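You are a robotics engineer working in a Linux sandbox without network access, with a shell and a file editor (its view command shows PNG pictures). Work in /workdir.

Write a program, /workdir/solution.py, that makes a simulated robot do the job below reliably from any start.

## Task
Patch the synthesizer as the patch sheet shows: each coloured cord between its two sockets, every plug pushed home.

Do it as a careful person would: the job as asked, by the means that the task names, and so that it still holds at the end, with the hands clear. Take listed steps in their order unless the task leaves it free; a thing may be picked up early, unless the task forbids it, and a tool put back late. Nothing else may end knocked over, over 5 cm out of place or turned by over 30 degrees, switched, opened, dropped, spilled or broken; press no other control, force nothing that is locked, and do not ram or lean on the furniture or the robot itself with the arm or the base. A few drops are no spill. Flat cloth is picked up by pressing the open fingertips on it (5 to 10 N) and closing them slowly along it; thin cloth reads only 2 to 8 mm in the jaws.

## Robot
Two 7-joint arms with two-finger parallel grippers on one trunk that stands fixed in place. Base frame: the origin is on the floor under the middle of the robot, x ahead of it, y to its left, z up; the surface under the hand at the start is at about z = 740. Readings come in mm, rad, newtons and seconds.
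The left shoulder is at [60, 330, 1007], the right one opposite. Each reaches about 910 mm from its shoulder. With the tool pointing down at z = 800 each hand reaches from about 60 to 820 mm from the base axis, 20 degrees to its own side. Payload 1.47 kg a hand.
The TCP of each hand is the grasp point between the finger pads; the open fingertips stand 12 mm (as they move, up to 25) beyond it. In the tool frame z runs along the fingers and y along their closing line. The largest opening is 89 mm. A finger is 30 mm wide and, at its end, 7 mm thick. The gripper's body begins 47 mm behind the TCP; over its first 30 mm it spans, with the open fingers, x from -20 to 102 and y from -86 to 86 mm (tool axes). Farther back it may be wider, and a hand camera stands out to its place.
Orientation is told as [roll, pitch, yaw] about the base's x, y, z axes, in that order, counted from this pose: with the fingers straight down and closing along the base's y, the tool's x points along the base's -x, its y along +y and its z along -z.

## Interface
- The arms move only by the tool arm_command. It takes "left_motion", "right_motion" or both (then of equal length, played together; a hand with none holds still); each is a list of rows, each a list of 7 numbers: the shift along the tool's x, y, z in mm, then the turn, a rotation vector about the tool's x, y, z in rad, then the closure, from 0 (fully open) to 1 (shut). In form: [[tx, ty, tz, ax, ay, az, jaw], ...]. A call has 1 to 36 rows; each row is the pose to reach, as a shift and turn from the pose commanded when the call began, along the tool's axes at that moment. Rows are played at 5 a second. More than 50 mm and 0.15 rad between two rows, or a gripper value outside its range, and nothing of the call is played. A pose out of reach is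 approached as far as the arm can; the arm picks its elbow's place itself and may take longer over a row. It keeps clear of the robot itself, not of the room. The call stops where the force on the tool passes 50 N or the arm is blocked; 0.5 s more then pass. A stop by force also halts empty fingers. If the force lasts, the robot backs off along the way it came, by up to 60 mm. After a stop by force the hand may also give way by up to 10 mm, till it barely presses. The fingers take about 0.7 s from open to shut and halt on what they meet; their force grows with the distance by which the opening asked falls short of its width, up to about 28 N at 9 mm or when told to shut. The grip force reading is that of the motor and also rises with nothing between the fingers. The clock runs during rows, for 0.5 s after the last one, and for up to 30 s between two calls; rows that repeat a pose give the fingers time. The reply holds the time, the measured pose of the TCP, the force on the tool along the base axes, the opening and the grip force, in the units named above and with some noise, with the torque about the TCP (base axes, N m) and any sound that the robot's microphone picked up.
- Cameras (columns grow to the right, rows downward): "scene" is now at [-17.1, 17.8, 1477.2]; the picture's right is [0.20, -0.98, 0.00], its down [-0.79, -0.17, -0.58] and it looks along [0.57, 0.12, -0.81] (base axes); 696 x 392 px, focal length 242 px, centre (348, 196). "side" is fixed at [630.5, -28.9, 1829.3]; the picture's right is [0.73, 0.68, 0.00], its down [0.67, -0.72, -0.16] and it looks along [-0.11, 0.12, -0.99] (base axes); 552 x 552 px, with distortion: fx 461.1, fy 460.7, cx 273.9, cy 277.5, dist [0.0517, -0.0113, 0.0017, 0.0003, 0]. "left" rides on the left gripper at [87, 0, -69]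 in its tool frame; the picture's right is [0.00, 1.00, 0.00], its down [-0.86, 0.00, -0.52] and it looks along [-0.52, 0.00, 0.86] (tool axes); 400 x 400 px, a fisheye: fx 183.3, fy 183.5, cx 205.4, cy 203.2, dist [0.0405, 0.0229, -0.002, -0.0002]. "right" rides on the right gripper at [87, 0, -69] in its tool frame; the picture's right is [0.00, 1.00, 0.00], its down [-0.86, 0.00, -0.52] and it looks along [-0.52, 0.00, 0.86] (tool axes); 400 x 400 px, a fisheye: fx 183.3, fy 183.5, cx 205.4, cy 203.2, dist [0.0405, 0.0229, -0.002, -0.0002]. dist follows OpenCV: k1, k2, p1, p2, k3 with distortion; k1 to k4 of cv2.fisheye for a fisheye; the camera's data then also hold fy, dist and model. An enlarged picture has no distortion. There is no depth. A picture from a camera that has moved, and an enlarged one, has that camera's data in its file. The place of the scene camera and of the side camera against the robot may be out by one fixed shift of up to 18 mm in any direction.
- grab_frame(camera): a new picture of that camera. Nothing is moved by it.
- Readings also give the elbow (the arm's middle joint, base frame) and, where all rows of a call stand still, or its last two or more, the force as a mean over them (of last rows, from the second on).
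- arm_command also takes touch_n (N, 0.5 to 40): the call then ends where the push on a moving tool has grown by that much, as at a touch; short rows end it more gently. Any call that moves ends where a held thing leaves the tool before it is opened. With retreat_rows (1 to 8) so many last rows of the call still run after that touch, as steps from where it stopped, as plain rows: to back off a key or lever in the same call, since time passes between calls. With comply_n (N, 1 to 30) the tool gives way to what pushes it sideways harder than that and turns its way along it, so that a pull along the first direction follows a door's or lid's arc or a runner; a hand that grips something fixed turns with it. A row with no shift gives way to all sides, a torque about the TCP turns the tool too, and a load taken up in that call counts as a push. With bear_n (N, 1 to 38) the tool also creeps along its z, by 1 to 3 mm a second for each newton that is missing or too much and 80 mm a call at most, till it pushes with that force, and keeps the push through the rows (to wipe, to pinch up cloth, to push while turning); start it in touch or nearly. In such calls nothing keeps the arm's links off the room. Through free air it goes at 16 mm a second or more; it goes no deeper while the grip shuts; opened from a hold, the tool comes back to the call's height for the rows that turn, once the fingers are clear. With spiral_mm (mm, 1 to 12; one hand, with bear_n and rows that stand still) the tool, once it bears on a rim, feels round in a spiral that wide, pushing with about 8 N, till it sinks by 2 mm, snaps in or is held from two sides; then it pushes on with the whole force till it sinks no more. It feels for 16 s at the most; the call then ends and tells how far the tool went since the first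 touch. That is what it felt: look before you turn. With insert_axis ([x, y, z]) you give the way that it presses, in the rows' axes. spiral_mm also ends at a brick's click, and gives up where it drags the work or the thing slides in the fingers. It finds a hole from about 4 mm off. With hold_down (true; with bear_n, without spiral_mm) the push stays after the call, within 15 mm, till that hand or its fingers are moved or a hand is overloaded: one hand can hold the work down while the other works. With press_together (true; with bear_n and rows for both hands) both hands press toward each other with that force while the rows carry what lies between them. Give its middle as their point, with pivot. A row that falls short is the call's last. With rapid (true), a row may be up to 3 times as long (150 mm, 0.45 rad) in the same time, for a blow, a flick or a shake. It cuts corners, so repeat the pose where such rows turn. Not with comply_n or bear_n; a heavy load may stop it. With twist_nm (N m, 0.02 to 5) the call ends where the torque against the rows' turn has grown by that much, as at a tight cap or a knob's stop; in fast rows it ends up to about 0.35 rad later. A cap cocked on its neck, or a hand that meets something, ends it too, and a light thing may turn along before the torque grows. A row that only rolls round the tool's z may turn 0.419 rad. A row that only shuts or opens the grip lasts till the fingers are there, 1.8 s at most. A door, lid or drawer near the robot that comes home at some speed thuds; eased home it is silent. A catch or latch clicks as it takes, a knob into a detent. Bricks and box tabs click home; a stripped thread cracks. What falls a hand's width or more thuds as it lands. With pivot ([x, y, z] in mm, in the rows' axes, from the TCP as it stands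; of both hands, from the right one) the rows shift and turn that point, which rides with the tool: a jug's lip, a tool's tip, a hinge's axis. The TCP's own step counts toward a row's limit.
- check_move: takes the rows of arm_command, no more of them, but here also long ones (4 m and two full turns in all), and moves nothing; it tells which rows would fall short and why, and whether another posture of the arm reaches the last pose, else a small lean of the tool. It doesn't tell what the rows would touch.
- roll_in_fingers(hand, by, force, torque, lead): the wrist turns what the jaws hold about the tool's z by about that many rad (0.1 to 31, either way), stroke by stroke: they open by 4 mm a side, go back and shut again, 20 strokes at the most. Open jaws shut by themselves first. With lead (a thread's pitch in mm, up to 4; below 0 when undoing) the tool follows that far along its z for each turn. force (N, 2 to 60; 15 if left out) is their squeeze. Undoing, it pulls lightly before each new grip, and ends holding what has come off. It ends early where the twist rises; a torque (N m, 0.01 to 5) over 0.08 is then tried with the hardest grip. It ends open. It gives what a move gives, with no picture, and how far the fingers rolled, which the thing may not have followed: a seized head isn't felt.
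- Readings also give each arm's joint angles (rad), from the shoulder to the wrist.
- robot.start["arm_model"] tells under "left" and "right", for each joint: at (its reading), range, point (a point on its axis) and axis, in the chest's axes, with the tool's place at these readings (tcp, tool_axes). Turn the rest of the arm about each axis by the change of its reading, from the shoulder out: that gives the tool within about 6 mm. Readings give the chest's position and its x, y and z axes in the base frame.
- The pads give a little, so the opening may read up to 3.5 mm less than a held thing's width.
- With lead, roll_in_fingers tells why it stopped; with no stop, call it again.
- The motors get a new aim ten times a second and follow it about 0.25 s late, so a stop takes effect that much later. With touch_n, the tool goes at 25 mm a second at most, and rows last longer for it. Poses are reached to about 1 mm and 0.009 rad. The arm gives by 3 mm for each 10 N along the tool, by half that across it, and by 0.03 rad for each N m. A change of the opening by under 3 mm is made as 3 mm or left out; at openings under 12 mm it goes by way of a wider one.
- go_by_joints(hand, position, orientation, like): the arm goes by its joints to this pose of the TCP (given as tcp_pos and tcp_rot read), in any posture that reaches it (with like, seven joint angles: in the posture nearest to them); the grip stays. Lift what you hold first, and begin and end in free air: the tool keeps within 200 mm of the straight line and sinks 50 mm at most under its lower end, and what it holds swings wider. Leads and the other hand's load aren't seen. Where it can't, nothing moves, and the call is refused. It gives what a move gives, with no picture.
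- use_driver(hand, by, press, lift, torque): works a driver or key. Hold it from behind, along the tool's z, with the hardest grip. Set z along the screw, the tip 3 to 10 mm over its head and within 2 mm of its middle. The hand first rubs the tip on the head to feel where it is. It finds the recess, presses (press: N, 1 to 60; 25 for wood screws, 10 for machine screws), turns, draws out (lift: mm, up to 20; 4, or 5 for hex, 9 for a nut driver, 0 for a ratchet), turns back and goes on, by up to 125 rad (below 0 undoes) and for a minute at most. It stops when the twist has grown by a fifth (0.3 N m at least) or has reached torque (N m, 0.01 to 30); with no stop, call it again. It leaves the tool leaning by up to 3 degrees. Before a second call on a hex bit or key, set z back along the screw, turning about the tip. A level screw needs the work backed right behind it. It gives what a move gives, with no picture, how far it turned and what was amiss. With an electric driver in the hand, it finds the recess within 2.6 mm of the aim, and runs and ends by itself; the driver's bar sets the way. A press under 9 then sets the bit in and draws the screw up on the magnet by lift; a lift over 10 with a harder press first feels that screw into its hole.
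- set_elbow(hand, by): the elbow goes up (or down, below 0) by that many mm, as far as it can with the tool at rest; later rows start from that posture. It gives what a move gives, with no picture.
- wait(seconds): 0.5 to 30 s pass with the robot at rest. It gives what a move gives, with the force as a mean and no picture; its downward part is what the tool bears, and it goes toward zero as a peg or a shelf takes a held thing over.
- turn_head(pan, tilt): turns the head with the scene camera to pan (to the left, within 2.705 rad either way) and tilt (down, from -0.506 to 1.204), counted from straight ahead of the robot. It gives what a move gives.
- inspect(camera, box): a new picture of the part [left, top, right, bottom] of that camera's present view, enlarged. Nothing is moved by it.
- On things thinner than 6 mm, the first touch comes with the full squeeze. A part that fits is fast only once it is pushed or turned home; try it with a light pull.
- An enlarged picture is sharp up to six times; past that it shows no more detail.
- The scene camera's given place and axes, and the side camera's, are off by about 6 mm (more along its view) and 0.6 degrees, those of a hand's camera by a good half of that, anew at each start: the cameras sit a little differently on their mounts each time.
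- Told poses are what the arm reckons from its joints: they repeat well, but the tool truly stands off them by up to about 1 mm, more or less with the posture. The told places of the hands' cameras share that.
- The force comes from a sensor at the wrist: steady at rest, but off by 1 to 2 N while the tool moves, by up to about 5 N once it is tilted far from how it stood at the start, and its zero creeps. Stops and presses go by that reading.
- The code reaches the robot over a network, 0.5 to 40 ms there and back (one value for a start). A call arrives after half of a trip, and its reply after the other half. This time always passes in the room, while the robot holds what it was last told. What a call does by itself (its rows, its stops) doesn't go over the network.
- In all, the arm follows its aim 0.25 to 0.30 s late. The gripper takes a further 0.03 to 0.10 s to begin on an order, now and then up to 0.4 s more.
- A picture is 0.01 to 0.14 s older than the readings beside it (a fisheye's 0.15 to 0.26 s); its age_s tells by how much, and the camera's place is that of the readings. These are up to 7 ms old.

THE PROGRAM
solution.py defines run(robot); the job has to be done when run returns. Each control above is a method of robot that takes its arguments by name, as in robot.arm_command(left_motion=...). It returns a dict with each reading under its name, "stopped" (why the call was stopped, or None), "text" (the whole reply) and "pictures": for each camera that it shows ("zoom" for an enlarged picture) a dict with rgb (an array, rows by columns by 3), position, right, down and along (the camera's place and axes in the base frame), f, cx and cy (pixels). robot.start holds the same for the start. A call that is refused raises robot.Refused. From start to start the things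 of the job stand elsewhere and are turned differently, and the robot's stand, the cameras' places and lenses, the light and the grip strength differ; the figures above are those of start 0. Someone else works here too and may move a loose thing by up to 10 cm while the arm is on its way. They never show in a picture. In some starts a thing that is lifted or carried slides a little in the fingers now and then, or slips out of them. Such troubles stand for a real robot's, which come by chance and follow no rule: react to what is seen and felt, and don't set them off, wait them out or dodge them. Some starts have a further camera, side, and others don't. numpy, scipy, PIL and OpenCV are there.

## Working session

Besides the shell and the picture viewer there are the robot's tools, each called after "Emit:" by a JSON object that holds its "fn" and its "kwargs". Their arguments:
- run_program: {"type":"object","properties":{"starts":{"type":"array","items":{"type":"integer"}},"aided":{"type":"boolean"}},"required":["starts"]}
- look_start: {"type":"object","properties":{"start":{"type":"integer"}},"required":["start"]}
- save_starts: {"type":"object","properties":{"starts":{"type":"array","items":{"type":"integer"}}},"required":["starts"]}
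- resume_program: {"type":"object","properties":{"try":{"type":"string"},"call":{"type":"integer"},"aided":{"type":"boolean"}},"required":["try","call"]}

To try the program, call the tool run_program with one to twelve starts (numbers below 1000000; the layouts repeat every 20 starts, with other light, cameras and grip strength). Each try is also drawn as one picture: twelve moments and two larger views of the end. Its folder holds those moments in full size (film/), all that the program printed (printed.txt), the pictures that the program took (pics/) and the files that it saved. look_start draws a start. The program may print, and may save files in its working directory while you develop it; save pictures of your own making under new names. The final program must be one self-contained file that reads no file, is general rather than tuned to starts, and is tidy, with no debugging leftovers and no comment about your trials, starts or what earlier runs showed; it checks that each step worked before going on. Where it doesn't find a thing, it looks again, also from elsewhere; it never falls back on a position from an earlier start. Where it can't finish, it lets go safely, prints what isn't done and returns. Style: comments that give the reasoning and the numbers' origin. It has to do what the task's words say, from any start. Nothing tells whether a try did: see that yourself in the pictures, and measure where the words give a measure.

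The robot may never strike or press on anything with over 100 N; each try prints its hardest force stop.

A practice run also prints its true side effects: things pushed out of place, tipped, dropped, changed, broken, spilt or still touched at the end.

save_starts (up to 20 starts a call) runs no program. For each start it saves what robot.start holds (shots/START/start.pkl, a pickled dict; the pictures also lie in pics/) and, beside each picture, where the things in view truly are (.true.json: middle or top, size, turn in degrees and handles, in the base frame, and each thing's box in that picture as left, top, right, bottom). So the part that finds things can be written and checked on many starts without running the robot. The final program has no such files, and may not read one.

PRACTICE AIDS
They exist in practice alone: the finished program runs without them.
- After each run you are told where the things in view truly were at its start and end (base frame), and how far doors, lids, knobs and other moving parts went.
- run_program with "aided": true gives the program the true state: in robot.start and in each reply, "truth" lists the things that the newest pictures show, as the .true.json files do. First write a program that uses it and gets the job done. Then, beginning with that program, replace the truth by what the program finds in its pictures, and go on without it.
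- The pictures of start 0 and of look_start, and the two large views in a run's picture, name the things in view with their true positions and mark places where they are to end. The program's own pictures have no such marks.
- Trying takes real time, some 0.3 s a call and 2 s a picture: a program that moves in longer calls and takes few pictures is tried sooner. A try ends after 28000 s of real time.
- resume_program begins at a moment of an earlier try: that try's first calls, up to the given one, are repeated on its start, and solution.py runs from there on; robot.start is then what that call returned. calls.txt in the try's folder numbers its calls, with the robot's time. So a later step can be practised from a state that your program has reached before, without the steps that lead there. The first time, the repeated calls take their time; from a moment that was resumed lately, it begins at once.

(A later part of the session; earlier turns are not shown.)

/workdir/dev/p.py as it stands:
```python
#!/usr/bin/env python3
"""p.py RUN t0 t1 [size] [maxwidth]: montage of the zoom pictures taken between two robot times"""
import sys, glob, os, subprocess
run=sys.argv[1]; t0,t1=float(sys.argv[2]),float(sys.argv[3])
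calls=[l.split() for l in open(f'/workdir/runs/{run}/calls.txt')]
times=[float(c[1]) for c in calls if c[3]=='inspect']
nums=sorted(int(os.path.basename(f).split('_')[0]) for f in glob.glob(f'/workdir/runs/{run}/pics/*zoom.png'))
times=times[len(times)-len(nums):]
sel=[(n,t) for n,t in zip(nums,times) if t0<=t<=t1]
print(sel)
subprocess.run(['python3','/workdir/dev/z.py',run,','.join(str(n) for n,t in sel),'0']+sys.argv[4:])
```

```bash
cd /workdir; cat src/60_plan.py src/50_arm.py
```

```text
# ---------------------------------------------------------------------------------------------------- planning

# The picker's 30 mm wide fingers cover the pin from 5 mm before the body on. Shut, they end 25.3 mm beyond the TCP.
# Their ends are rounded and ride over a pin that they take too high, so they go 10 mm under its axis, or to the table.
PINCH, PINCH_DEPTH, FINGER_LENGTH = 25.0, 15.0, 25.3
# The setter holds the body's back 20 mm, which keeps its fingertips 10 mm off the panel and leaves the cord 40 mm
# to bend out under the palm.
PAD_ON_PLUG, PAD_ON_TOOL = -14.0, 16.0
TETHER = 190.0   # how far apart two plugs' tails may be, 25 mm up the cord each: 267 mm of cord, less 25 to spare
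DANGLE_Z = 1060.0  # with one plug this high the other hangs free
NO_WAY = 40.0    # a cost from which on a move is not tried


def worse(value, good, bad):
    """A cost that is 0 up to good and grows as a square, to NO_WAY at bad."""
    return NO_WAY * np.maximum(0, (value - good) / (bad - good)) ** 2


def pinch_pose(plug, facing, lean, floor):
    """The picker's pose on a lying plug's pin. Its camera is on the cord's side for facing = 1, on the tip's for -1;
    its top leans toward the tip by lean."""
    ahead = heading(azimuth(plug.axis))
    down = -np.multiply.outer(np.cos(lean), UP) - np.multiply.outer(np.sin(lean), ahead)
    pose = Pose(plug.at(PINCH) - PINCH_DEPTH * down, axes(down, -np.multiply.outer(facing, ahead)))
    corner = pose.place[..., 2] - FINGER_LENGTH * np.cos(lean) - 15 * np.abs(np.sin(lean))
    return pose + np.multiply.outer(np.maximum(0, floor - corner), UP)


def viewpoints(grasp, facing):
    """Two poses from which the picker's camera looks steeply down on the plug's body, past its own fingers."""
    return [grasp.shifted(np.multiply.outer(facing - 1, [35, 0, 0]) + [0, aside, -65]) for aside in (35, -35)]


def pinched(tool, plug, roll):
    """The plug's pose in the picker's axes once the jaws have centred it. A plug's z points to its tip; its x is the
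    side that the setter's camera will be on, here so far round the plug from the picker's y."""
    middle, axis = tool.inverse().point(plug.middle), plug.axis @ tool.axes
    return Pose(middle * [1, 0, 1], axes(axis * [1, 0, 1], np.array([0, 1, 0])) @ turn(np.multiply.outer(roll, UP)))


def grip_pose(lean):
    """The setter's pose in the plug's axes. Leaning toward the shoulder gives 270 mm more reach a radian."""
    return Pose(PAD_ON_PLUG * UP, turn(np.multiply.outer(lean, [0, 1, 0]))).shifted(-PAD_ON_TOOL * UP)


def upright(socket, height, yaw):
    """The pose of a plug whose tip is so high over a socket."""
    return Pose(socket + (height + TIP) * UP, axes(-UP, heading(yaw)))


def approach(plug_pose, lean):
    """The setter's way onto a plug, from the upper side so that the cord is brushed down: wait, look, near, hold."""
    return [plug_pose.shifted(offset) @ grip_pose(lean) for offset in ([55, 0, -100], [25, 0, -45], [8, 0, -8], [0, 0, 0])]


def withdrawal(tool):
    """The picker's way off a plug that it has handed over."""
    return [tool.shifted(-70 * UP), tool.shifted(-120 * UP) + np.multiply.outer(np.maximum(0, 1000 - tool.place[..., 2]), UP)]


def plug_yaw(pose):
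    """The heading of a plug's x once its tip is tilted straight down."""
    return azimuth(pose.x + pose.x[..., 2:] / (1 - pose.z[..., 2:]) * pose.z)


def dome(radius, top):
    """How high a plug's tip is carried at that distance from its cord's fast end: as high as the cord allows, for
    finished loops stand up to 110 mm over the panel, and a pin that drags one along pinches it."""
    return np.clip(np.sqrt(np.maximum((TETHER - 10) ** 2 - radius ** 2, 0)) - 30, 60, top)


def roundabout(lying, meeting, goal, anchor, top):
    """The poses by which a plug goes from the hand-over to its socket while its cord is fast at anchor, and the twist
    that the cord has then. It goes round the anchor in the sense in which it turns itself: the other way round, its
    cord would wind about the pin and keep it from going home."""
    first, start, end = (azimuth(pose.place - anchor) for pose in (lying, meeting, goal))
    spin = wrap(plug_yaw(goal) - plug_yaw(meeting))
    arc = wrap(plug_yaw(meeting) - start) + spin - wrap(plug_yaw(goal) - end)
    vias = []
    for share in (0.15, 0.45, 0.75):
        radius = np.clip((1 - share) * span(meeting.place - anchor) + share * span(goal.place - anchor), 70, 160)
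        place = anchor + radius[:, None] * heading(start + share * arc)
        place[:, 2] = PANEL_Z + TIP + dome(radius, top)
        vias.append(Pose(place, meeting.toward(goal, share).axes))
    # A flat arch that is swung round one foot turns its other foot twice as far.
    twist = (wrap(azimuth(lying.z) - first) + wrap(plug_yaw(meeting) - plug_yaw(lying)) + spin
             - 2 * (wrap(start - first) + arc))
    return vias, twist


@functools.cache
def parking(arm, hand):
    """The posture in which a hand is out of the head camera's way and of the other hand's."""
    return arm.posture(Pose([340, 430 * SIDE[hand], 1080], axes(-UP, heading(0.0))))[0]


class Planner:
    """Chooses among many ways of doing each step by following them all with the arms' models."""

    def __init__(self, arms, room):
        self.arms, self.room = arms, room
        self.parked = {hand: arms[hand].balls(parking(arms[hand], hand)) for hand in HANDS}
        self.random, self.whim = np.random.default_rng(0), 0.0

    def varied(self, cost):
        """The costs, shuffled a little for a step that has failed, so that it is not done the same way again."""
        return cost + self.whim * self.random.random(np.shape(cost))

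    def reach(self, hand, points):
        return span(points - self.arms[hand].shoulder)

    def raised(self, hand, pose, z):
        """The pose lifted to z and drawn in as far as the reach shrinks: 715 mm at z = 850, 610 at 1100."""
        out = pose.place - self.arms[hand].shoulder
        excess = np.maximum(0, span(out) - np.interp(z, (850, 1100), (690, 570)))
        return pose + (np.multiply.outer(z - pose.place[..., 2], UP) - excess[..., None] * heading(azimuth(out)))

    def cost(self, hand, q, miss):
        balls = self.arms[hand].balls(q)
        return (self.arms[hand].strain(q) + worse(miss, 0.002, 0.01) + self.room.crowding(balls)
                + worse(gap(balls, self.parked[OTHER[hand]]), 20, -20))

    def follow(self, hand, poses, q=None):
        """Follow the poses from the postures q, or from the best for the first pose. Gives the postures at all the
        poses and the cost of the worst moment."""
        arm = self.arms[hand]
        q, miss = arm.posture(poses[0]) if q is None else (q, 0.0)
        postures, cost = [q], self.cost(hand, q, miss)
        for start, end in zip(poses, poses[1:]):
            count = int(np.ceil(start.stride(end, 80, 0.35) + 1e-6))
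            for share in np.arange(1, count + 1) / count:
                pose = start.toward(end, share)
                q, miss = arm.solve(pose, np.broadcast_to(q, (*pose.place.shape[:-1], 7)), 4, 0.1)
                cost = np.maximum(cost, self.cost(hand, q, miss))
            postures.append(q)
        return postures, cost

    def picks(self, hand, plug, tethered):
        """The ways to pinch a plug and to lift it, the best for each way that the hand can face."""
        # Upright fingers reach deepest; they lean only for a steep plug, or for the sake of the arm.
        slope = -np.arcsin(plug.axis[2])
        facing, extra = choices((1.0, -1.0), (0.0, 0.1, -0.1, 0.2, -0.2))
        lean = np.clip(slope - np.clip(slope, -0.22, 0.22) + extra, -0.35, 0.35)
        grasp = pinch_pose(plug, facing, lean, self.room.floor(plug.at(PINCH)))
        path = [self.raised(hand, grasp, 940.0), *viewpoints(grasp, facing), grasp]
        if tethered:
            path.append(grasp + 80 * UP)
        else:
            # The cord is drawn out from under whatever lies on it, then lifted till its other end hangs free, and
            # taken to the front along the case's side.
            panel = self.room.panel
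            path.append(grasp + (30 * heading(azimuth(plug.axis)) + 45 * UP))
            path.append(self.raised(hand, grasp + -60 * panel.back, DANGLE_Z))
            behind = np.maximum(0, (path[-1].place - panel.middle) @ panel.back - CASE[0] + 140)
            path.append(path[-1] + -np.multiply.outer(behind, panel.back))
        postures, cost = self.follow(hand, path)
        cost = self.varied(cost + 10 * np.abs(extra) + 600 * np.maximum(0, extra) * np.clip(slope, 0, 0.2) + (facing < 0)
                           + worse(self.reach(hand, grasp.place), 600, 1100))
        best = {min(np.flatnonzero(facing == way), key=cost.__getitem__) for way in (1, -1)}
        return [Plan(cost=cost[i], picker=hand, facing=facing[i], above=postures[0][i], grasp=grasp[i],
                     lift=[pose[i] for pose in path[4:]], lifted=postures[-1][i]) for i in best if cost[i] < NO_WAY]

    def landing(self, socket, partner, colour):
        """The heading from a socket in which the cord's other plug had best lie, and its cost. That plug has to be
        on free table, and a hand has to be able to pass it on from there to the partner socket."""
        room = self.room
        place, goal = room.panel.socket(*socket), room.panel.socket(*partner)
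        ways = np.arange(36) * np.pi / 18
        line = place + np.multiply.outer([125, 160, 195, 230, 260], heading(ways))
        line[..., 2] = TABLE_Z
        # The farther that plug has to go round this one, the more the cord gets twisted.
        cost = (worse(np.abs(wrap(ways - azimuth(goal - place))), 2.0, 4.8) + np.cos(ways - room.panel.yaw) + 1
                + worse(room.panel.outside(line[0]), 80, -40) + worse(inside(room.table, line[3]), 60, -20)
                + worse(room.sheet.distance(line[3]), 200, 50) + worse(room.free(line[:2], colour).min(0), 30, -70)
                + worse(room.free(line[2:], colour).min(0), 60, -30))
        options = []
        for hand in HANDS:
            reach = self.reach(hand, line[2])
            total = self.varied(cost + worse(reach, 600, 900) + worse(reach, 330, 150)
                                + worse(self.reach(OTHER[hand], goal), 690, 800))
            options.append((total.min(), hand, total.argmin()))
        best = ways[min(options)[2]], 2 * NO_WAY
        for total, hand, i in sorted(options):
            plug = Plug(colour, line[2, i] + BODY_R * UP, heading(ways[i]))
            for pick in self.picks(hand, plug, True) if total < best[1] else ():
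                plan = total < best[1] and self.transfer(pick, plug, partner, room.anchor(socket), azimuth(place - goal))
                sequel = max(plan.cost - 10, 0) if plan else NO_WAY  # an easy hand-over costs up to 10
                best = min(best, (ways[i], total + sequel), key=lambda option: option[1])
        return best

    def insertions(self, hand, socket, cord_way, height):
        """The ways to hold a plug over and in a socket; its cord leaves the hand on the side away from the camera."""
        yaw, lean = choices(np.arange(18) * np.pi / 9, (0.0, 0.15, -0.15, 0.3, -0.3))
        place = self.room.panel.socket(*socket)
        path = [upright(place, h, yaw) @ grip_pose(lean) for h in (height, BODY_FRONT - TIP)]
        postures, cost = self.follow(hand, path)
        cost = self.varied(cost + 8 * np.abs(lean) + worse(np.abs(wrap(yaw + np.pi - cord_way)), 0.5, 6.0))
        best = np.argsort(cost)[:12]
        best = best[cost[best] < NO_WAY]
        return yaw[best], lean[best], postures[0][best], cost[best]

    def extraction(self, socket):
        """The hand, yaw and lean with which to take hold of a standing plug."""
        colour = self.room.plugged.pop(socket)  # the fingers need not keep clear of this one
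        options = [(cost, hand, yaw, lean) for hand in HANDS
                   for yaw, lean, _, cost in zip(*self.insertions(hand, socket, self.room.panel.yaw + np.pi, 60))]
        self.room.plugged[socket] = colour
        if not options:
            raise Trouble(f"no hand reaches the standing {colour} plug")
        return min(options)[1:]

    def meetings(self, plug, anchor):
        """Poses of a plug for the hand-over, and their costs. It points down at a slant so that its cord hangs to
        one side. A cord that is fast at anchor has to lead there, without being swept through the standing plugs."""
        if anchor is None:
            x, y, way = choices((320, 380, 440, 500), (-220, -75, 75, 220), np.arange(12) * np.pi / 6)
            places = np.column_stack([x, y, np.full(len(x), DANGLE_Z - 40)])
        else:
            radius, z, around, aside = choices((130, 170, 210), (860, 900), np.arange(18) * np.pi / 9, (-0.6, 0, 0.6))
            places, way = anchor + radius[:, None] * heading(around), around + aside
            places[:, 2] = z
        poses = Pose(places, axes(np.sin(0.6) * heading(way) - np.cos(0.6) * UP, UP))
        if anchor is None:  # should it slip, the cord has to fall on the table
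            hanging = places - 60 * heading(way)
            cost = worse(self.room.panel.outside(hanging), 90, -30) + worse(inside(self.room.table, hanging), 150, -30)
        else:
            cost = (worse(np.linalg.norm(poses.point((TAIL - 25) * UP) - anchor, axis=1), TETHER - 15, TETHER + 15)
                    + worse(self.room.panel.outside(places), 70, -40) + 2 * np.abs(aside)
                    + worse(np.abs(wrap(around - azimuth(plug.middle - anchor))), 0.8, 3.0))
        return poses[cost < NO_WAY / 2], self.varied(cost[cost < NO_WAY / 2])

    def transfer(self, pick, plug, socket, anchor, cord_way):
        """The best way from a pick to a socket, or None. cord_way is the heading from the socket to the anchor, or
        to where the other plug is to lie."""
        picker, setter = pick.picker, OTHER[pick.picker]
        place = self.room.panel.socket(*socket)
        top = np.interp(self.reach(setter, place), (665, 690), (120, 60))  # the reach shrinks with the height
        height = self.room.hurdle(socket, cord_way) if anchor is None else dome(span(place - anchor), top)
        yaw, lean, over, set_cost = self.insertions(setter, socket, cord_way, height)
        poses, cost = self.meetings(plug, anchor)
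        if not len(yaw) or not len(cost):
            return None
        # Crossed exactly, the setter's knuckle would graze the picker's camera; 0.45 rad to either side clears it.
        index, roll = choices(np.arange(len(cost)), (0.45, -0.45, np.pi + 0.45, np.pi - 0.45))
        offer = poses[index] @ pinched(pick.grasp, plug, roll).inverse()
        # The picker turns by less than 2.4 rad and never holds the plug from below.
        keep = (np.linalg.norm(rotvec(pick.lift[-1].axes.T @ offer.axes), axis=1) < 2.4) & (offer.z[:, 2] < 0.45)
        if not keep.any():
            return None
        index, roll, offer = index[keep], roll[keep], offer[keep]
        (_, *offered), pick_cost = self.follow(picker, [pick.lift[-1], offer, *withdrawal(offer)], pick.lifted)
        offered.append((offered[-1] + parking(self.arms[picker], picker)) / 2)
        # A wrist that reaches round to the setter's side would have to go home under the setter's arm.
        pick_cost = (pick_cost + cost[index] + np.linalg.norm(offer.place - pick.lift[-1].place, axis=1) / 400
                     + worse(-SIDE[picker] * offer.point(-250 * UP)[:, 1], 0, 220))

        m, s = choices(np.argsort(pick_cost)[:60], np.arange(len(yaw)))
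        meeting, goal = poses[index[m]], upright(place, height, yaw[s])
        if anchor is None:  # the dangling plug touches down tip first 230 mm out, and topples as the hand goes on
            vias, twist = [upright(place + 280 * heading(cord_way), DANGLE_Z - 110 - PANEL_Z, yaw[s])], 0.0
        else:
            vias, twist = roundabout(pick.grasp @ pinched(pick.grasp, plug, roll[m]), meeting, goal, anchor, top)
        path = [pose @ grip_pose(lean[s]) for pose in (goal, *vias[::-1])] + approach(meeting, lean[s])[::-1]
        postures, carry_cost = self.follow(setter, path, over[s])
        taking = [self.arms[setter].balls(q) for q in postures[-4:]]
        giving = [self.arms[picker].balls(q[m]) for q in offered]
        apart = np.min([gap(balls, giving[0]) for balls in taking] + [gap(taking[0], balls) for balls in giving], 0)
        total = (pick.cost + pick_cost[m] + set_cost[s] + carry_cost + worse(apart, 10, -4)
                 + np.linalg.norm(rotvec(flip(meeting.axes) @ goal.axes), axis=1) / 2 + worse(np.abs(twist), 2.6, 8.5))
        i = total.argmin()
        if total[i] > NO_WAY:
            return None
        twist = twist + 0 * total  # DBG
        return Plan(**{**vars(pick), "cost": total[i]}, plug=plug, socket=socket, roll=roll[m[i]], meeting=meeting[i],
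                    twist=twist[i],  # DBG
                    wait=postures[-1][i], lean=lean[s[i]], yaw=yaw[s[i]], vias=[via[i] for via in vias], height=height,
                    top=top if anchor is None else height)

    def laying(self, hand, start, q, held, colour, socket, way):
        """The best way from the pose start to lay a held plug down, as poses, and its cost. A cord that is fast in
        a socket is laid from there toward the heading way; a free one is laid out in front of the case, toward the
        other hand."""
        room = self.room
        if socket is not None:
            aside, radius = choices((0, 0.3, -0.3, 0.6, -0.6), (190, 205))
            way = way + aside
            places = room.panel.socket(*socket) + radius[:, None] * heading(way)
            cost = (5 * np.abs(aside) + (radius < 200) + worse(room.free(places, colour), 50, -70)
                    + worse(room.panel.outside(places), 70, -10))
        else:
            x, y, way = choices(np.arange(280, 561, 40), (-180, -90, 0, 90), -np.pi / 2 + np.arange(-3, 4) * 0.3)
            places, way = np.column_stack([x, y * SIDE[hand], x * 0]), way * SIDE[hand]
            line = places - np.multiply.outer(np.arange(-40, 380, 30), heading(way))
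            cost = (worse(self.reach(OTHER[hand], places), 540, 760) + worse(room.free(line, colour).min(0), 40, -90)
                    + worse(inside(room.table, line).min(0), 70, 0) + worse(room.panel.outside(line).min(0), 70, 0))
        # The plug comes down as flat as the hand allows: a setter, whose z is the plug's, slants at 0.8 rad.
        slant = 0.8 * (held.z[2] > 0.7)
        lying = axes(np.cos(slant) * heading(way) - np.sin(slant) * UP, UP)
        lying = Pose(places * [1, 1, 0] + (TABLE_Z + BODY_R + 1 + TIP * np.sin(slant)) * UP, lying)
        down = min((lying @ Pose(0 * UP, turn(roll * UP)) @ held.inverse() for roll in np.arange(4) * np.pi / 2),
                   key=lambda tool: tool.z[0, 2] - 0.1 * tool.x[0, 2])
        corner = down.place[:, 2] + FINGER_LENGTH * down.z[:, 2] - 15 * np.abs(down.x[:, 2])
        down = down + np.multiply.outer(np.maximum(0, TABLE_Z + 1.2 - corner), UP)
        path = [down + 70 * UP, down]
        if socket is None:
            path.insert(0, down + (-270 * heading(way) + (DANGLE_Z - TABLE_Z - 30) * UP))
        cost = cost + self.follow(hand, [start, *path], q)[1]
        return [pose[cost.argmin()] for pose in path], cost.min()


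# ---------------------------------------------------------------------------------------------------- kinematics

# The hand as balls (x, y, z, radius in tool axes), fitted to its outline with the fingers half open.
HAND_BALLS = np.array([(0, 0, -18, 30), (0, 48, -42, 20), (0, -48, -42, 20), (0, 18, -78, 38), (0, -18, -78, 38),
                       (0, 0, -122, 48), (-42, 0, -98, 24), (93, 0, -80, 21), (60, 0, -104, 10), (0, 0, -170, 46),
                       (0, 0, -220, 46), (0, 0, -262, 50)], float)
BALL_R = np.concatenate([HAND_BALLS[:, 3], np.full(9, 55.0)])  # and nine more for the forearm and the upper arm
# The robot lets its two hands come close, but stops well short of an arm, whose elbow it places itself.
WIDE_R = BALL_R + 35 * (BALL_R >= 50)


class Arm:
    """One arm's kinematics, from the robot's own model. All methods also take whole arrays of postures."""

    def __init__(self, model, chest):
        self.at = np.array(model["at"])
        self.low, self.high = np.array(model["range"]).T
        self.points = np.array(model["point"]) + chest
        self.axis = unit(model["axis"])
        self.skew = np.array([np.cross(np.eye(3), a) for a in self.axis])
        self.tool = Pose(np.array(model["tcp"]) + chest, turn(rotvec(np.array(model["tool_axes"]).T)))
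        self.shoulder = self.points[0]

    def forward(self, q):
        """The tool's pose, and each joint's point and axis."""
        change = (q - self.at)[..., None, None]
        turns = np.eye(3) + np.sin(change) * self.skew + (1 - np.cos(change)) * (self.skew @ self.skew)
        rotation, shift = np.eye(3), np.zeros(3)
        points, directions = np.empty((2, *q.shape, 3))
        for i in range(7):
            points[..., i, :], directions[..., i, :] = rotation @ self.points[i] + shift, rotation @ self.axis[i]
            rotation = rotation @ turns[..., i, :, :]
            shift = points[..., i, :] - rotation @ self.points[i]
        return Pose(shift, rotation) @ self.tool, points, directions

    def solve(self, pose, q, steps, tidy):
        """Joint angles for the poses by least steps from q, and how far they miss (1 is a radian or 300 mm).
        With tidy, the spare freedom is spent on keeping the elbow up and the joints off their limits."""
        for left in range(steps, -1, -1):
            now, points, directions = self.forward(q)
            error = np.concatenate([(pose.place - now.place) / 300, rotvec(pose.axes @ flip(now.axes))], -1)
            miss = np.linalg.norm(error, axis=-1)
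            if not left:
                return q, miss
            moves = np.concatenate([np.cross(directions, now.place[..., None, :] - points) / 300, directions], -1)
            wish = 4 * (np.maximum(0, self.low + 0.6 - q) - np.maximum(0, q - self.high + 0.6)) - q * np.eye(7)[2]
            wish = wish[..., None] * (tidy if left > steps / 2 else 0)
            damping = (1e-4 + 0.02 * miss ** 2)[..., None, None] * np.eye(6)
            change = (wish + moves @ np.linalg.solve(flip(moves) @ moves + damping,
                                                     error[..., None] - flip(moves) @ wish))[..., 0]
            q = np.clip(q + change / np.maximum(1, 2 * np.abs(change).max(-1, keepdims=True)), self.low, self.high)

    def strain(self, q):
        """A cost that grows near the joints' limits, a straight wrist, and a stretched elbow (straight at 0.4)."""
        room = np.minimum(q - self.low, self.high - q)
        return (30 * np.sum(np.maximum(0, 0.5 - room) ** 2, -1) + 20 * np.maximum(0, 0.45 - np.abs(q[..., 5])) ** 2
                + 20 * np.maximum(0, 0.95 - q[..., 3]) ** 2 + 0.5 * q[..., 2] ** 2)

    def posture(self, poses):
        """For each of the poses the easiest posture with the elbow up, and how far it misses."""
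        roll, spin = choices((0, 1.4, -1.4), (-1.8, 1.8))
        swing = azimuth(poses.place - self.shoulder)[..., None] * self.axis[0, 2]
        seeds = np.stack(np.broadcast_arrays(swing, 0.2, 0.0, 1.6, roll, 1.2, spin), -1).reshape(-1, 7)
        q, miss = self.solve(Pose(np.repeat(poses.place.reshape(-1, 3), 6, 0),
                                  np.repeat(poses.axes.reshape(-1, 3, 3), 6, 0)), seeds, 20, 0.3)
        best = (self.strain(q) + 1e3 * miss).reshape(-1, 6).argmin(1) + np.arange(0, len(q), 6)
        return q[best].reshape(*swing.shape[:-1], 7), miss[best].reshape(swing.shape[:-1])

    def balls(self, q):
        """The middles of the balls that stand for the hand and the arm; BALL_R has their radii."""
        tool, points, _ = self.forward(q)
        return np.concatenate([tool.place[..., None, :] + HAND_BALLS[:, :3] @ flip(tool.axes),
                               np.linspace(points[..., 3, :], points[..., 4, :], 6, axis=-2),
                               np.linspace(points[..., 1, :], points[..., 2, :], 3, axis=-2)], -2)


def gap(balls, others):
    """The least distance between two arms."""
    squares = np.sum(balls ** 2, -1)[..., None] + np.sum(others ** 2, -1)[..., None, :] - 2 * balls @ flip(others)
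    return (np.sqrt(np.abs(squares)) - np.maximum(WIDE_R[:, None] + BALL_R, BALL_R[:, None] + WIDE_R)).min((-1, -2))
```

```bash
cd /workdir; cat dev/l.sh; cat dev/dbg.py; ls runs | tail -30; grep -h "TROUBLE\|UNPLUG\|LEFT\|SNAG" runs/033_start43/log.txt | cut -c1-200
```

```text
#!/bin/bash
# l.sh RUN t0 t1 [grep -v pattern]: log lines between two times
awk -v a=$2 -v b=$3 '$1>=a && $1<=b' /workdir/runs/$1/log.txt | grep -v "${4:-sheet\|panel}" | sed -E "s/ +/ /g; s/\[ /[/g; s/ \]/]/g; s/'TRUE-est', //; s/stopped in row/stop/" | cut -c1-${5:-170}


# ---- development only: state snapshots so that a try can be resumed at any step
import pickle, os
class Counted:
    def __init__(self, robot, n):
        self.r, self.n, self.start, self.Refused = robot, n, robot.start, robot.Refused
    def __getattr__(self, name):
        def call(**k):
            self.n += 1
            return getattr(self.r, name)(**k)
        return call
def _keep(self):
    robot, self.body.robot = self.body.robot, None
    reading, self.body.reading = self.body.reading, None
    pickle.dump(self, open("state_%d.pkl" % robot.n, "wb"))
    self.body.robot, self.body.reading = robot, reading
    self.log("---- call", robot.n)
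Patcher.keep = _keep
class _Unpickler(pickle.Unpickler):
    def find_class(self, module, name):
        return globals()[name] if name in ("Patcher", "Body", "Arm", "Pose", "Room", "Panel", "Sheet", "Planner", "Plug") else super().find_class(module, name)
class _Pickler(pickle.Pickler):
    pass
def restore(robot, path):
    p = _Unpickler(open(path, "rb")).load()
    p.body.robot, p.body.reading = Counted(robot, int(path.split("_")[-1][:-4])), robot.start
    return p
import sys, types
_m = sys.modules.setdefault("patchsol", types.ModuleType("patchsol"))
for _c in (Patcher, Body, Arm, Pose, Room, Panel, Sheet, Planner, Plug):
    _c.__module__ = "patchsol"; setattr(_m, _c.__name__, _c)
RESUME = None
def run(robot):
    p = restore(robot, RESUME) if RESUME else Patcher(Counted(robot, 0))
    try:
        p.work()
    except Trouble as trouble:
        print("Giving up:", trouble)
    if p.room: p.body.look("scene", corners(p.room.panel.middle, 150, 200), 20)
    p.report()
029_start0
029_start11
030_start23
030_start26
030_start28
030_start29
030_start31
030_start32
030_start34
030_start35
030_start36
030_start37
030_start38
030_start39
031_start34
031_start38
032_start34
032_start38
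033_start40
033_start41
033_start42
033_start43
033_start44
033_start45
033_start46
033_start47
033_start49
033_start50
033_start56
033_start57
1674.7 TROUBLE the blue plug does not sit straight in the jaws
1683.7 UNPLUG blue
2370.8 TROUBLE the left hand holds 0.0 mm, not the blue plug's 6.4
3189.8 TROUBLE the blue plug does not come out
3196.8 SNAG 0 [607.7 -25.7 900.4] [ 0.6 -0.3 -1.1] [ 0.04 -0.73  1.06]
3202.0 SNAG 1 [604.6 -66.4 880.2] [ 1.1  1.1 -1.5] [-1.42 -1.13  1.17]
3215.1 UNPLUG blue
3722.4 SNAG 0 [656.9 -12.6 852.2] [ 0.6  0.7 -2.8] [-0.32 -0.84  2.81]
3727.1 SNAG 1 [673.6 -42.3 851.5] [ 1.3  4.4 -1. ] [-3.18 -3.29  1.05]
3732.2 SNAG 2 [648.2  -2.8 851.1] [ 1.7 -0.8 -3.6] [ 1.54 -1.05  3.61]
```

```bash
cd /workdir; python3 dev/st.py 033_start43 033_start50 033_start57 033_start41 2>&1 | cut -c1-260
```

```text
43 w00+/f2 w01S(10) o14+ o15+(-34) r11S r02+(-38) p10S p13+(-246) b22+ !1674 U1683 g05S/f10 g23+(217) y21+ y04S(-13) !2370 b22S/f2 !3189 U3215 b22S/f2 b03S(-64)/f5
50 w01+/f2 w00+(16) o14+ o15+(-198) r11+ r02S(211) p13X/f7[1274 40 40] p10+ p13X(239)/f8[2032 38 40] !2081 !2099 U2109 p13+ p10+(56) b22+ b03+(167) g23+/f4 g05+(-87) y21S y04S(215)
57 w00+ w01+(18) o15+/f2 o14+(64) r11+ r02+(-267) p10+ p13+(-34) b22+ b03+(168) g05+ !1756 U1767 y21+ y04S(-37) g05+ g23S(145)/f3
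41 w01S U162 w01+ w00+(159) o14S o15+(220) r11+ r02+(128) p10S/f7 p13S(-13) b22+ b03+(158) g05+ g23+(183) y21+ y04+(174)
```

```bash
cd /workdir; dev/l.sh 033_start50 640 900 'nudge\|brush\|track\|note' 190 | head -70
```

```text
 648.7 shove 7.6 19.62 19.7 [3.5 2.8 0.6]
 660.3 in 30.09 [4.4 2.9 3.8] None
 670.5 ---- call 320
 670.5 scan y(587,-403,-151|0.88) b(629,191,179|0.88) y(605,-437,-152|0.86) p(493,316,-173|0.83) p(488,356,-172|0.83) g(679,410,-152|0.82) g(660,445,-152|0.81)
 670.5 PLAN purple (1, 3) left c43.3 f1
 679.1 examine [490.88 315.86 747.1] [-0.99 -0.13 0.02] 0.98 moved [-1.73 -0.59 0.1] None
 679.1 plan (1, 3) c5.7 [0. 0. -1.] [320. 75. 1020.] 120.0 0.45 0.0 80.0 30.0 tw 0.0
 685.6 down stop 7 [0.7 0.46 -0.1] [-0.1 -0.5 -0.3]
 686.5 pinch 6.3 [-0.2 -0.3 -0.5]
 710.5 offered 6.3 [0.2 0.2 -0.8] [0.76 0.05 -0.71 2.29 1. 1.84 -1.94]
 715.8 offer seen [-0.09 -0.18 0.59] [-0. -0.01 1.] 0.91 None
 718.9 grip 13.7 [0.7 0.1 0.9] [-0.3 0.4 -0.7]
 748.6 hover 13.7 [0.1 0.3 0.6] [0.43 0.31 0.07 1.88 -0.03 0.95 -0.88]
 750.8 ring None
 752.1 aligned [0.3 0.1 0.6] None
 754.7 feel 0 0 None 10.09 [0.4 0.8 1.4]
 777.0 shove 7.6 27.58 22.5 [6.8 -0.5 0.6]
 794.3 regrip 13.2 -4.12
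 803.4 AGAIN
 829.0 aligned [0.4 -0.1 0.2] None
 831.6 feel 0 0 stop 10 8.29 [0.5 0.8 0.3]
 853.6 shove 7.6 27.34 24.7 [4.9 0.2 0.8]
 870.0 regrip 13.2 -1.79
 880.2 AGAIN
 886.5 ring None
```

```bash
cd /workdir; dev/l.sh 033_start50 886 1300 'nudge\|brush\|track\|note' 150 | head -60; dev/l.sh 033_start50 752 803 'brush\|track' 100 | head -40
```

```text
 886.5 ring None
 908.8 stop right 2.5 [544. -97.4 851.6] [-1.99 3.8 -0.06] [0.3 2. 0.2] row 6 (right hand): the force on the tool changed by as much as was a
 912.4 aligned [0.5 0.2 0.4] None
 915.1 feel 0 0 stop 10 8.42 [1.1 3. -0.7]
 937.1 shove 13.2 28.33 23.4 [6.6 0.3 0.3]
 950.6 stop right 10 [530.5 -86.6 819.2] [-2.9 -2.3 10.5] [-0.5 -0.1 2.8] row 5 (right hand): the force on the tool changed by as much as was a
 952.3 regrip 13.7 10.4
 965.9 AGAIN
 972.7 ring None
 994.4 stop right 2.5 [542. -97.5 862.] [-4.09 6.75 -0.1] [0.1 1.9 0.4] row 5 (right hand): the force on the tool changed by as much as was a
 998.0 aligned [0.5 0. 0.5] None
1000.5 feel 0 0 None 10.07 [0.4 -0.1 1.1]
1018.9 shove 13.2 38.96 23.1 [4.9 1.3 0.4]
1023.3 regrip 13.7 0.8
1035.8 AGAIN
1045.9 ring None
1067.5 stop right 2.5 [542.5 -98.1 863.2] [-3.48 6.53 0.29] [0.2 1.9 0.4] row 5 (right hand): the force on the tool changed by as much as was a
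1071.5 aligned [0.3 0.1 0.2] None
1074.1 feel 0 0 None 9.34 [0.5 0. 1.]
1092.6 shove 13.2 39.42 24.3 [5. 0.9 0.4]
1096.9 regrip 13.7 0.4
1109.5 AGAIN
1119.5 ring [0.47 -0.46 -0.01]
1142.6 stop right 2.5 [540.5 -98. 863.8] [-4.01 6.4 0.48] [0.1 1.7 0.7] row 5 (right hand): the force on the tool changed by as much as was a
1146.2 aligned [0.2 0.2 0.3] None
1148.7 feel 0 0 None 10.23 [0.3 -0.2 0.9]
1167.7 shove 13.7 39.54 24.7 [4.8 1. 0.4]
1172.1 regrip 13.7 0.0
1184.6 AGAIN
1194.6 ring None
1216.8 stop right 2.5 [540.5 -98.5 863.4] [-4.22 6.87 0.07] [-0.1 1.8 0.6] row 5 (right hand): the force on the tool changed by as much as was a
1220.5 aligned [0.4 0. 0.5] None
1223.0 feel 0 0 None 9.68 [0.4 0.2 0.6]
1242.6 shove 13.7 39.52 23.8 [5.1 1.2 0.5]
1246.9 regrip 13.7 0.8
1259.4 AGAIN
1274.2 TROUBLE the purple plug did not go home
 752.1 aligned [0.3 0.1 0.6] None
 754.7 feel 0 0 None 10.09 [0.4 0.8 1.4]
 755.8 nudge 4.0 12.49 [-1.2 -0.2 4.3]
 757.0 nudge 4.0 15.49 [-0.9 -0.6 5.]
 758.1 nudge 4.0 18.49 [-1.8 -1.1 6.8]
 759.2 note right [-1.1 -0.2 10.6] []
 759.2 nudge 4.0 19.29 [-1.4 -0.3 10.]
 760.4 note right [-3. -1.4 15.7] []
 760.4 nudge 4.0 20.69 [-3.3 -1.5 15.1]
 761.5 note right [-1.8 -1.3 14.9] []
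 761.5 nudge 4.0 24.39 [-2.1 -1.4 14.3]
 762.6 note right [-0.7 -0.4 16.4] []
 762.6 nudge 4.0 26.89 [-1. -0.5 15.8]
 763.8 note right [-3.2 -1.7 22.4] []
 763.8 nudge 3.72 27.59 [-3.5 -1.8 21.8]
 764.9 note right [-1.6 -1.4 20.9] []
 764.9 nudge 0.12 27.59 [-1.9 -1.5 20.3]
 766.0 note right [0.1 -0.1 21.] []
 766.0 nudge 1.02 27.58 [-0.2 -0.2 20.4]
 767.2 note right [-0.8 -0.4 22.9] []
 767.2 nudge 0.96 27.58 [-1.1 -0.5 22.3]
 768.3 note right [-0.8 -0.4 22.8] []
 768.3 nudge 0.0 27.58 [-1.1 -0.5 22.2]
 769.6 note right [4.8 2.7 11.8] []
 769.6 nudge -7 27.58 [4.5 2.6 11.2]
 771.0 note right [7.6 3.8 2.1] []
 771.0 nudge -5.6 27.58 [7.3 3.7 1.5]
 777.0 shove 7.6 27.58 22.5 [6.8 -0.5 0.6]
 778.1 note right [0.2 -2.6 7.6] []
 778.1 nudge 4.0 27.49 [-0.1 -2.7 7.]
 779.2 note right [-2.6 -3.5 14.] []
 779.2 nudge 4.0 27.68 [-2.9 -3.6 13.4]
 780.4 note right [-1.8 -2.3 18.9] []
 780.4 nudge 4.0 27.76 [-2.1 -2.4 18.3]
 781.5 note right [-1.9 -1.8 21.9] []
 781.5 nudge 3.42 28.53 [-2.2 -1.9 21.3]
 782.6 note right [-1.2 -1.8 22.7] []
 782.6 nudge 1.62 29.22 [-1.5 -1.9 22.1]
 783.8 note right [-1.1 -0.9 23.5] []
 783.8 nudge 1.14 29.21 [-1.4 -1. 22.9]
```

```bash
cd /workdir; cat dev/pp.py; python3 dev/pp.py 330 1700 033_start50:748:1100
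```

```text
#!/usr/bin/env python3
"""pp.py size maxwidth RUN:t0:t1 ...: stacked montages"""
import sys, subprocess, cv2, numpy as np
ims=[]
for a in sys.argv[3:]:
    r,t0,t1=a.split(':'); subprocess.run(['python3','/workdir/dev/p.py',r,t0,t1,sys.argv[1],sys.argv[2]]); ims.append(cv2.imread('/workdir/dev/a.png'))
w=max(i.shape[1] for i in ims)
cv2.imwrite('/workdir/dev/a.png',np.vstack([np.pad(i,((0,0),(0,w-i.shape[1]),(0,0))) for i in ims]))
[(391, 748.6), (392, 749.3), (394, 750.8), (429, 791.2), (459, 827.7), (493, 866.7), (507, 883.9), (508, 884.5), (510, 886.5), (530, 911.1), (562, 949.1), (580, 969.6), (581, 970.2), (583, 972.7), (602, 996.7), (623, 1020.3), (639, 1042.0), (640, 1042.6), (642, 1045.9), (662, 1070.2), (682, 1094.0)]
```

View /workdir/dev/a.png

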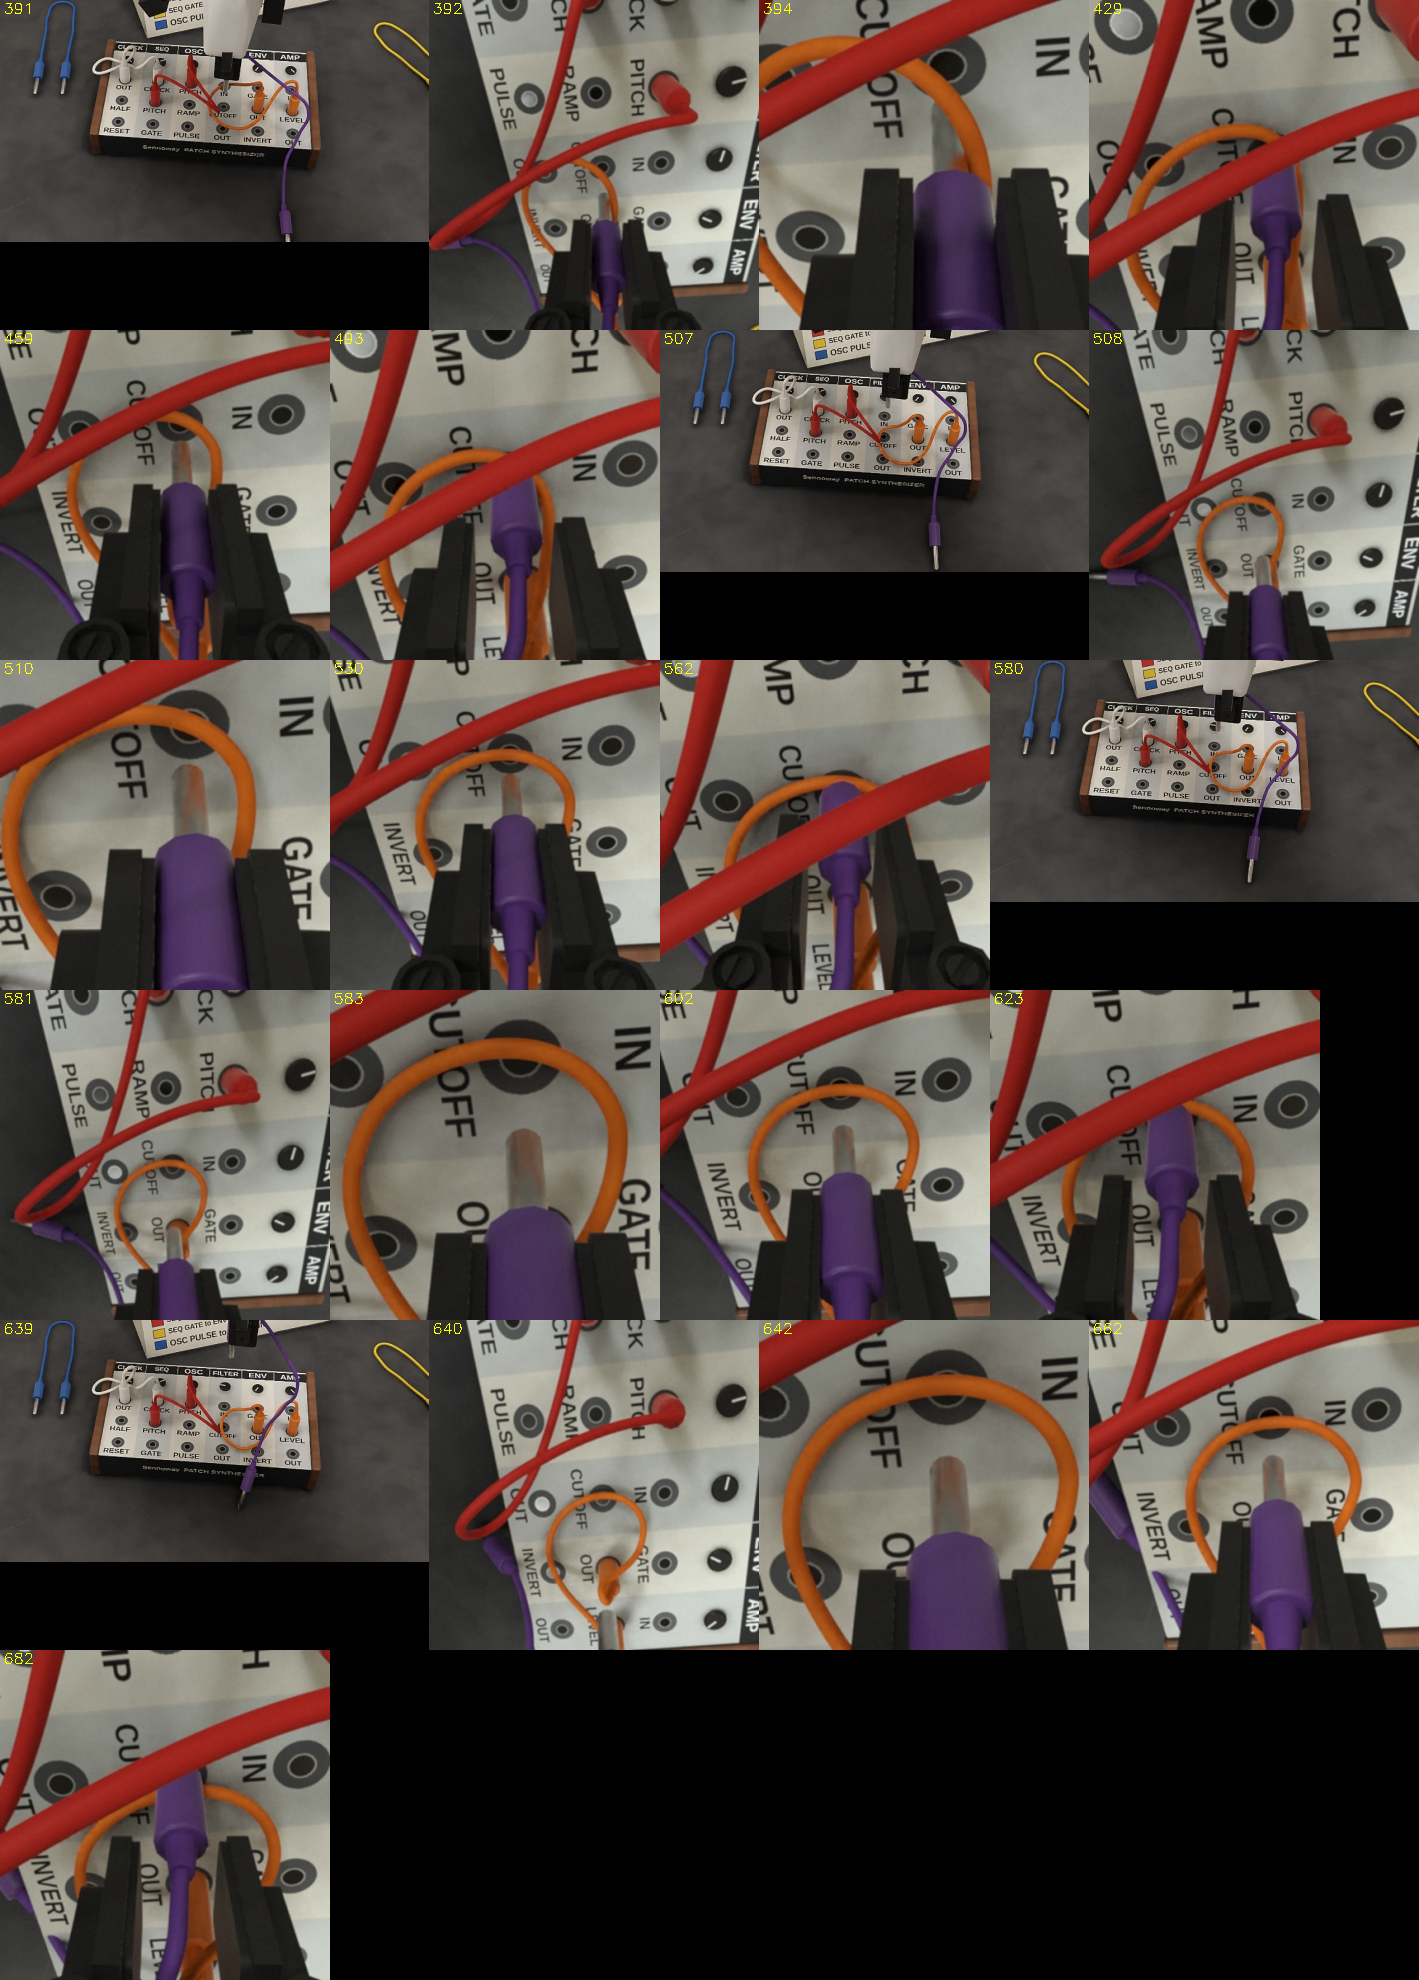

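```bash
cd /workdir; dev/l.sh 033_start43 1560 1790 'nudge\|brush\|track\|note' 200 | head -40; echo; dev/l.sh 033_start43 2300 2420 'nudge\|brush\|track\|note' 200 | head -30
```

```text
1566.2 stop right 2.5 [643.1 -16.5 860.4] [10.45 0.82 0.26] [1.9 -0.5 -0.4] row 4 (right hand): the force on the tool changed by as much as was a
1569.6 aligned [0.3 -0.2 -1.] None
1572.1 feel 0 0 None 10.17 [0.4 -0.4 -0.7]
1589.2 feel -3.5 0 None 10.05 [0.6 -0.2 -0.7]
1606.4 feel 3.5 0 None 11.19 [0.6 -0.4 -1.]
1623.5 feel 0 3 None 10.58 [0.6 -0.5 -0.9]
1640.5 feel 0 -3 None 10.26 [0.4 -0.4 -0.8]
1659.5 shove 0.0 12.13 13.2 [0.7 -0.3 -0.6]
1663.3 regrip 0.0 -0.2
1674.7 TROUBLE the blue plug does not sit straight in the jaws
1683.7 ---- call 1053
1683.7 scan 
1683.7 UNPLUG blue
1696.1 regrip 13.2 [-1. 2.1 1.8]
1757.0 ---- call 1078
1757.0 scan b(339,-46,88|0.99) g(502,421,-171|0.79) g(508,380,-176|0.79) y(543,-328,-148|0.79) y(563,-362,-149|0.78) b(327,-120,151|0.74)
1757.0 PLAN green (2, 3) left c65.6 f1
1767.0 examine [502.72 419.73 747.18] [-0.99 -0.15 0.01] 0.99 moved [0.61 -0.95 0.18] None
1767.0 plan (0, 5) c8.1 [-0.1 -0.01 -1.] [440. 220. 1020.] 120.0 0.45 0.15 60.0 30.0 tw 0.0
1772.7 down stop 7 [0.52 0.26 -0.17] [0.8 0.2 0.8]
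1773.6 pinch 6.5 [0.7 0.1 0.3]

2302.1 shove 7.6 20.45 20.2 [2.5 1.6 1.1]
2316.2 in 30.5 [3.6 -1. 2.7] None
2327.0 ---- call 1420
2327.0 scan b(338,-46,87|0.99) b(327,-120,150|0.74)
2327.0 PLAN blue (2, 2) left c76.6 f1
2344.4 examine [328. -119.69 740.88] [-0.82 0.48 -0.3] 0.65 moved [1.17 -0.17 -6.12] None
2344.4 plan (2, 2) c19.2 [-0.01 0.01 -1.] [380. -220. 1020.] 180.0 -0.45 -0.15 60.0 30.0 tw 0.0
2356.8 down stop 7 [-0.23 0.34 -0.22] [0.5 0.7 0.3]
2357.9 pinch 0.0 [0.5 0.5 -0.1]
2370.8 TROUBLE the left hand holds 0.0 mm, not the blue plug's 6.4
2370.8 ---- call 1438
2370.8 scan b(338,-46,87|1.00) b(327,-120,150|0.74)
2370.8 PLAN blue (2, 2) left c82.1 f-1
2382.4 examine [338.35 -45.52 746.29] [0.04 1. -0.] 0.88 moved [-0.06 0.48 -0.71] None
2382.4 plan (2, 2) c12.3 [-0. -0. -1.] [380. -220. 1020.] 150.0 3.59 0.0 -20.0 30.0 tw 0.0
2391.1 down stop 7 [-0.3 -0.15 -0.1] [0.4 0.6 -0.3]
2392.0 pinch 6.5 [0.7 0.6 -0.2]
2413.8 offered 6.0 [0.1 0.6 1.] [0.96 0.19 -0.18 2.12 1.85 0.95 1.39]
2418.7 offer seen [0.48 0.98 0.57] [0.01 0.02 1.] 0.94 None
```

```bash
cd /workdir; dev/l.sh 033_start43 3020 3300 'nudge\|brush\|track\|note' 200 | head -40; echo; dev/l.sh 033_start41 120 200 'nudge\|brush\|note' 200 | head -30;  echo; dev/l.sh 033_start57 1690 1800 'nudge\|brush\|note' 200 | head -30
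```

```text
3029.1 AGAIN
3030.9 stop left 5 [657.7 -15.7 886.7] [0.08 -1.93 -34.44] [-0.7 -0.8 -3.] row 4 (left hand): the force on the tool changed by as much as was as
3034.4 ring None
3040.3 stop left 2.5 [6.684e+02 3.000e-01 8.632e+02] [-0.73 -2.43 -0.44] [-1.4 -1. -1.4] row 6 (left hand): the force on the tool changed by as much as was as
3048.7 stop left 2.5 [654.1 2.4 863.3] [-0.08 -3.64 -0.34] [-0.3 -1.9 -2.3] row 6 (left hand): the force on the tool changed by as much as was as
3060.2 aligned [-0.4 0.4 -0.5] None
3062.7 feel 0 0 None 9.89 [0.1 1.1 -0.1]
3081.2 shove 13.7 38.03 22.0 [2.4 -0.4 -0.6]
3085.0 regrip 13.7 -0.0
3097.5 AGAIN
3099.2 stop left 5 [657.4 -15.6 884.2] [0.24 -2.45 -36.95] [-0.5 -0.7 -2.8] row 4 (left hand): the force on the tool changed by as much as was as
3102.7 ring None
3117.3 stop left 2.5 [653.4 5.5 863.] [-0.11 -1.18 -0.65] [-0.4 -0.8 -1.3] row 6 (left hand): the force on the tool changed by as much as was as
3129.3 aligned [-0.2 0.5 -0.8] None
3131.8 feel 0 0 None 9.64 [-0.2 0.6 -0.5]
3151.0 shove 13.2 12.23 12.1 [0.1 0.3 -0.1]
3163.5 stop left None [655.3 -20. 819.8] [-3.12 9.47 -18.88] [-0.4 0.7 0.4] [0.48 0.97 0.1 1.01 -0.09 1.18 -0.82]
3166.0 stop left 10 [656.5 -19. 818.5] [0.6 -7.2 10.8] [-0.4 1. 1.9] row 5 (left hand): the force on the tool changed by as much as was as
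3167.2 regrip 7.2 10.4
3189.8 TROUBLE the blue plug does not come out
3194.6 stop left 9 [608.3 -26.4 891.5] [166.16 23.25 15.5] [2.6 -0.5 -3.1] row 5 (left hand): the force on the tool changed by as much as was as
3196.8 stop left 4 [607.7 -25.7 900.4] [19.66 -25.56 -89.6] [0.6 0.2 -2.] row 3 (left hand): the force on the tool changed by as much as was as
3196.8 SNAG 0 [607.7 -25.7 900.4] [0.6 -0.3 -1.1] [0.04 -0.73 1.06]
3202.0 stop left 4 [604.6 -66.4 880.2] [16.56 -66.26 -109.8] [1.1 1.6 -2.4] row 3 (left hand): the force on the tool changed by as much as was as
3202.0 SNAG 1 [604.6 -66.4 880.2] [1.1 1.1 -1.5] [-1.42 -1.13 1.17]
3205.9 stop left 4 [607.3 -21.2 870.6] [-1.39 -4.63 0.6] [0.3 -2. 0.4] row 7 (left hand): the force on the tool changed by as much as was as
3215.1 ---- call 2063
3215.1 scan 
3215.1 UNPLUG blue
3227.2 regrip 13.7 [-0.6 -1. 0.1]
3234.0 stop right None [593.9 38.4 851.9] [2.35 1.9 13.7] [-5.2 -4.8 -2.1] [0.6 0.73 0.01 1.32 -0.01 1.09 1.66]
3293.2 ---- call 2089
3293.2 scan b(492,-264,9|0.99) b(401,-66,36|0.98)
3293.2 PLAN blue (2, 2) right c75.8 f-1

 138.7 shove 7.6 20.82 21.5 [0. -0.3 1.4]
 151.9 in 31.37 [3. 2.1 4.6] None
 162.5 ---- call 88
 162.5 track 0.76 4.96
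 162.5 scan w(521,-123,-72|0.99)
 162.5 UNPLUG white
 176.2 regrip 13.7 [-0.1 0.3 -0.1]
 183.3 stop left None [605.3 31.8 855.1] [5.19 -2.25 11.9] [1. 0.4 3.3] [0.49 0.61 0.02 1.51 -0.01 1.01 0.86]

1706.1 shove 7.6 13.16 24.0 [0.1 0.3 0.]
1718.2 stop left None [618.2 -43.1 871.8] [1.53 0.77 1.66] [-0.4 0.2 0.8] row 3 (left hand): the arm was blocked; the commanded pose is now the
1726.6 stop left None [626.9 -42. 844.1] [-9.58 0.1 -16.5] [-1. 1.7 2.6] [0.46 0.84 0.19 1.19 -0.16 1.1 -2.47]
1735.7 regrip 3.6 1.12
1756.7 TROUBLE the green plug does not sit straight in the jaws
1762.0 stop left 9 [586.9 -124.2 886.9] [23.65 174.78 10.56] [0.4 0.9 -0.5] [0.56 1.19 0.26 0.44 0.01 1.6 -2.15]
1764.3 stop left 4 [587.1 -122.8 891.6] [46.43 -56.55 -98.4] [0.4 0.5 -1.] [0.56 1.18 0.26 0.43 0.01 1.61 -2.15]
1767.2 ---- call 1029
1767.2 track 0.52 3.02
1767.2 scan 
1767.2 UNPLUG green
1780.2 regrip 13.6 [0.6 -0.7 0.2]
```

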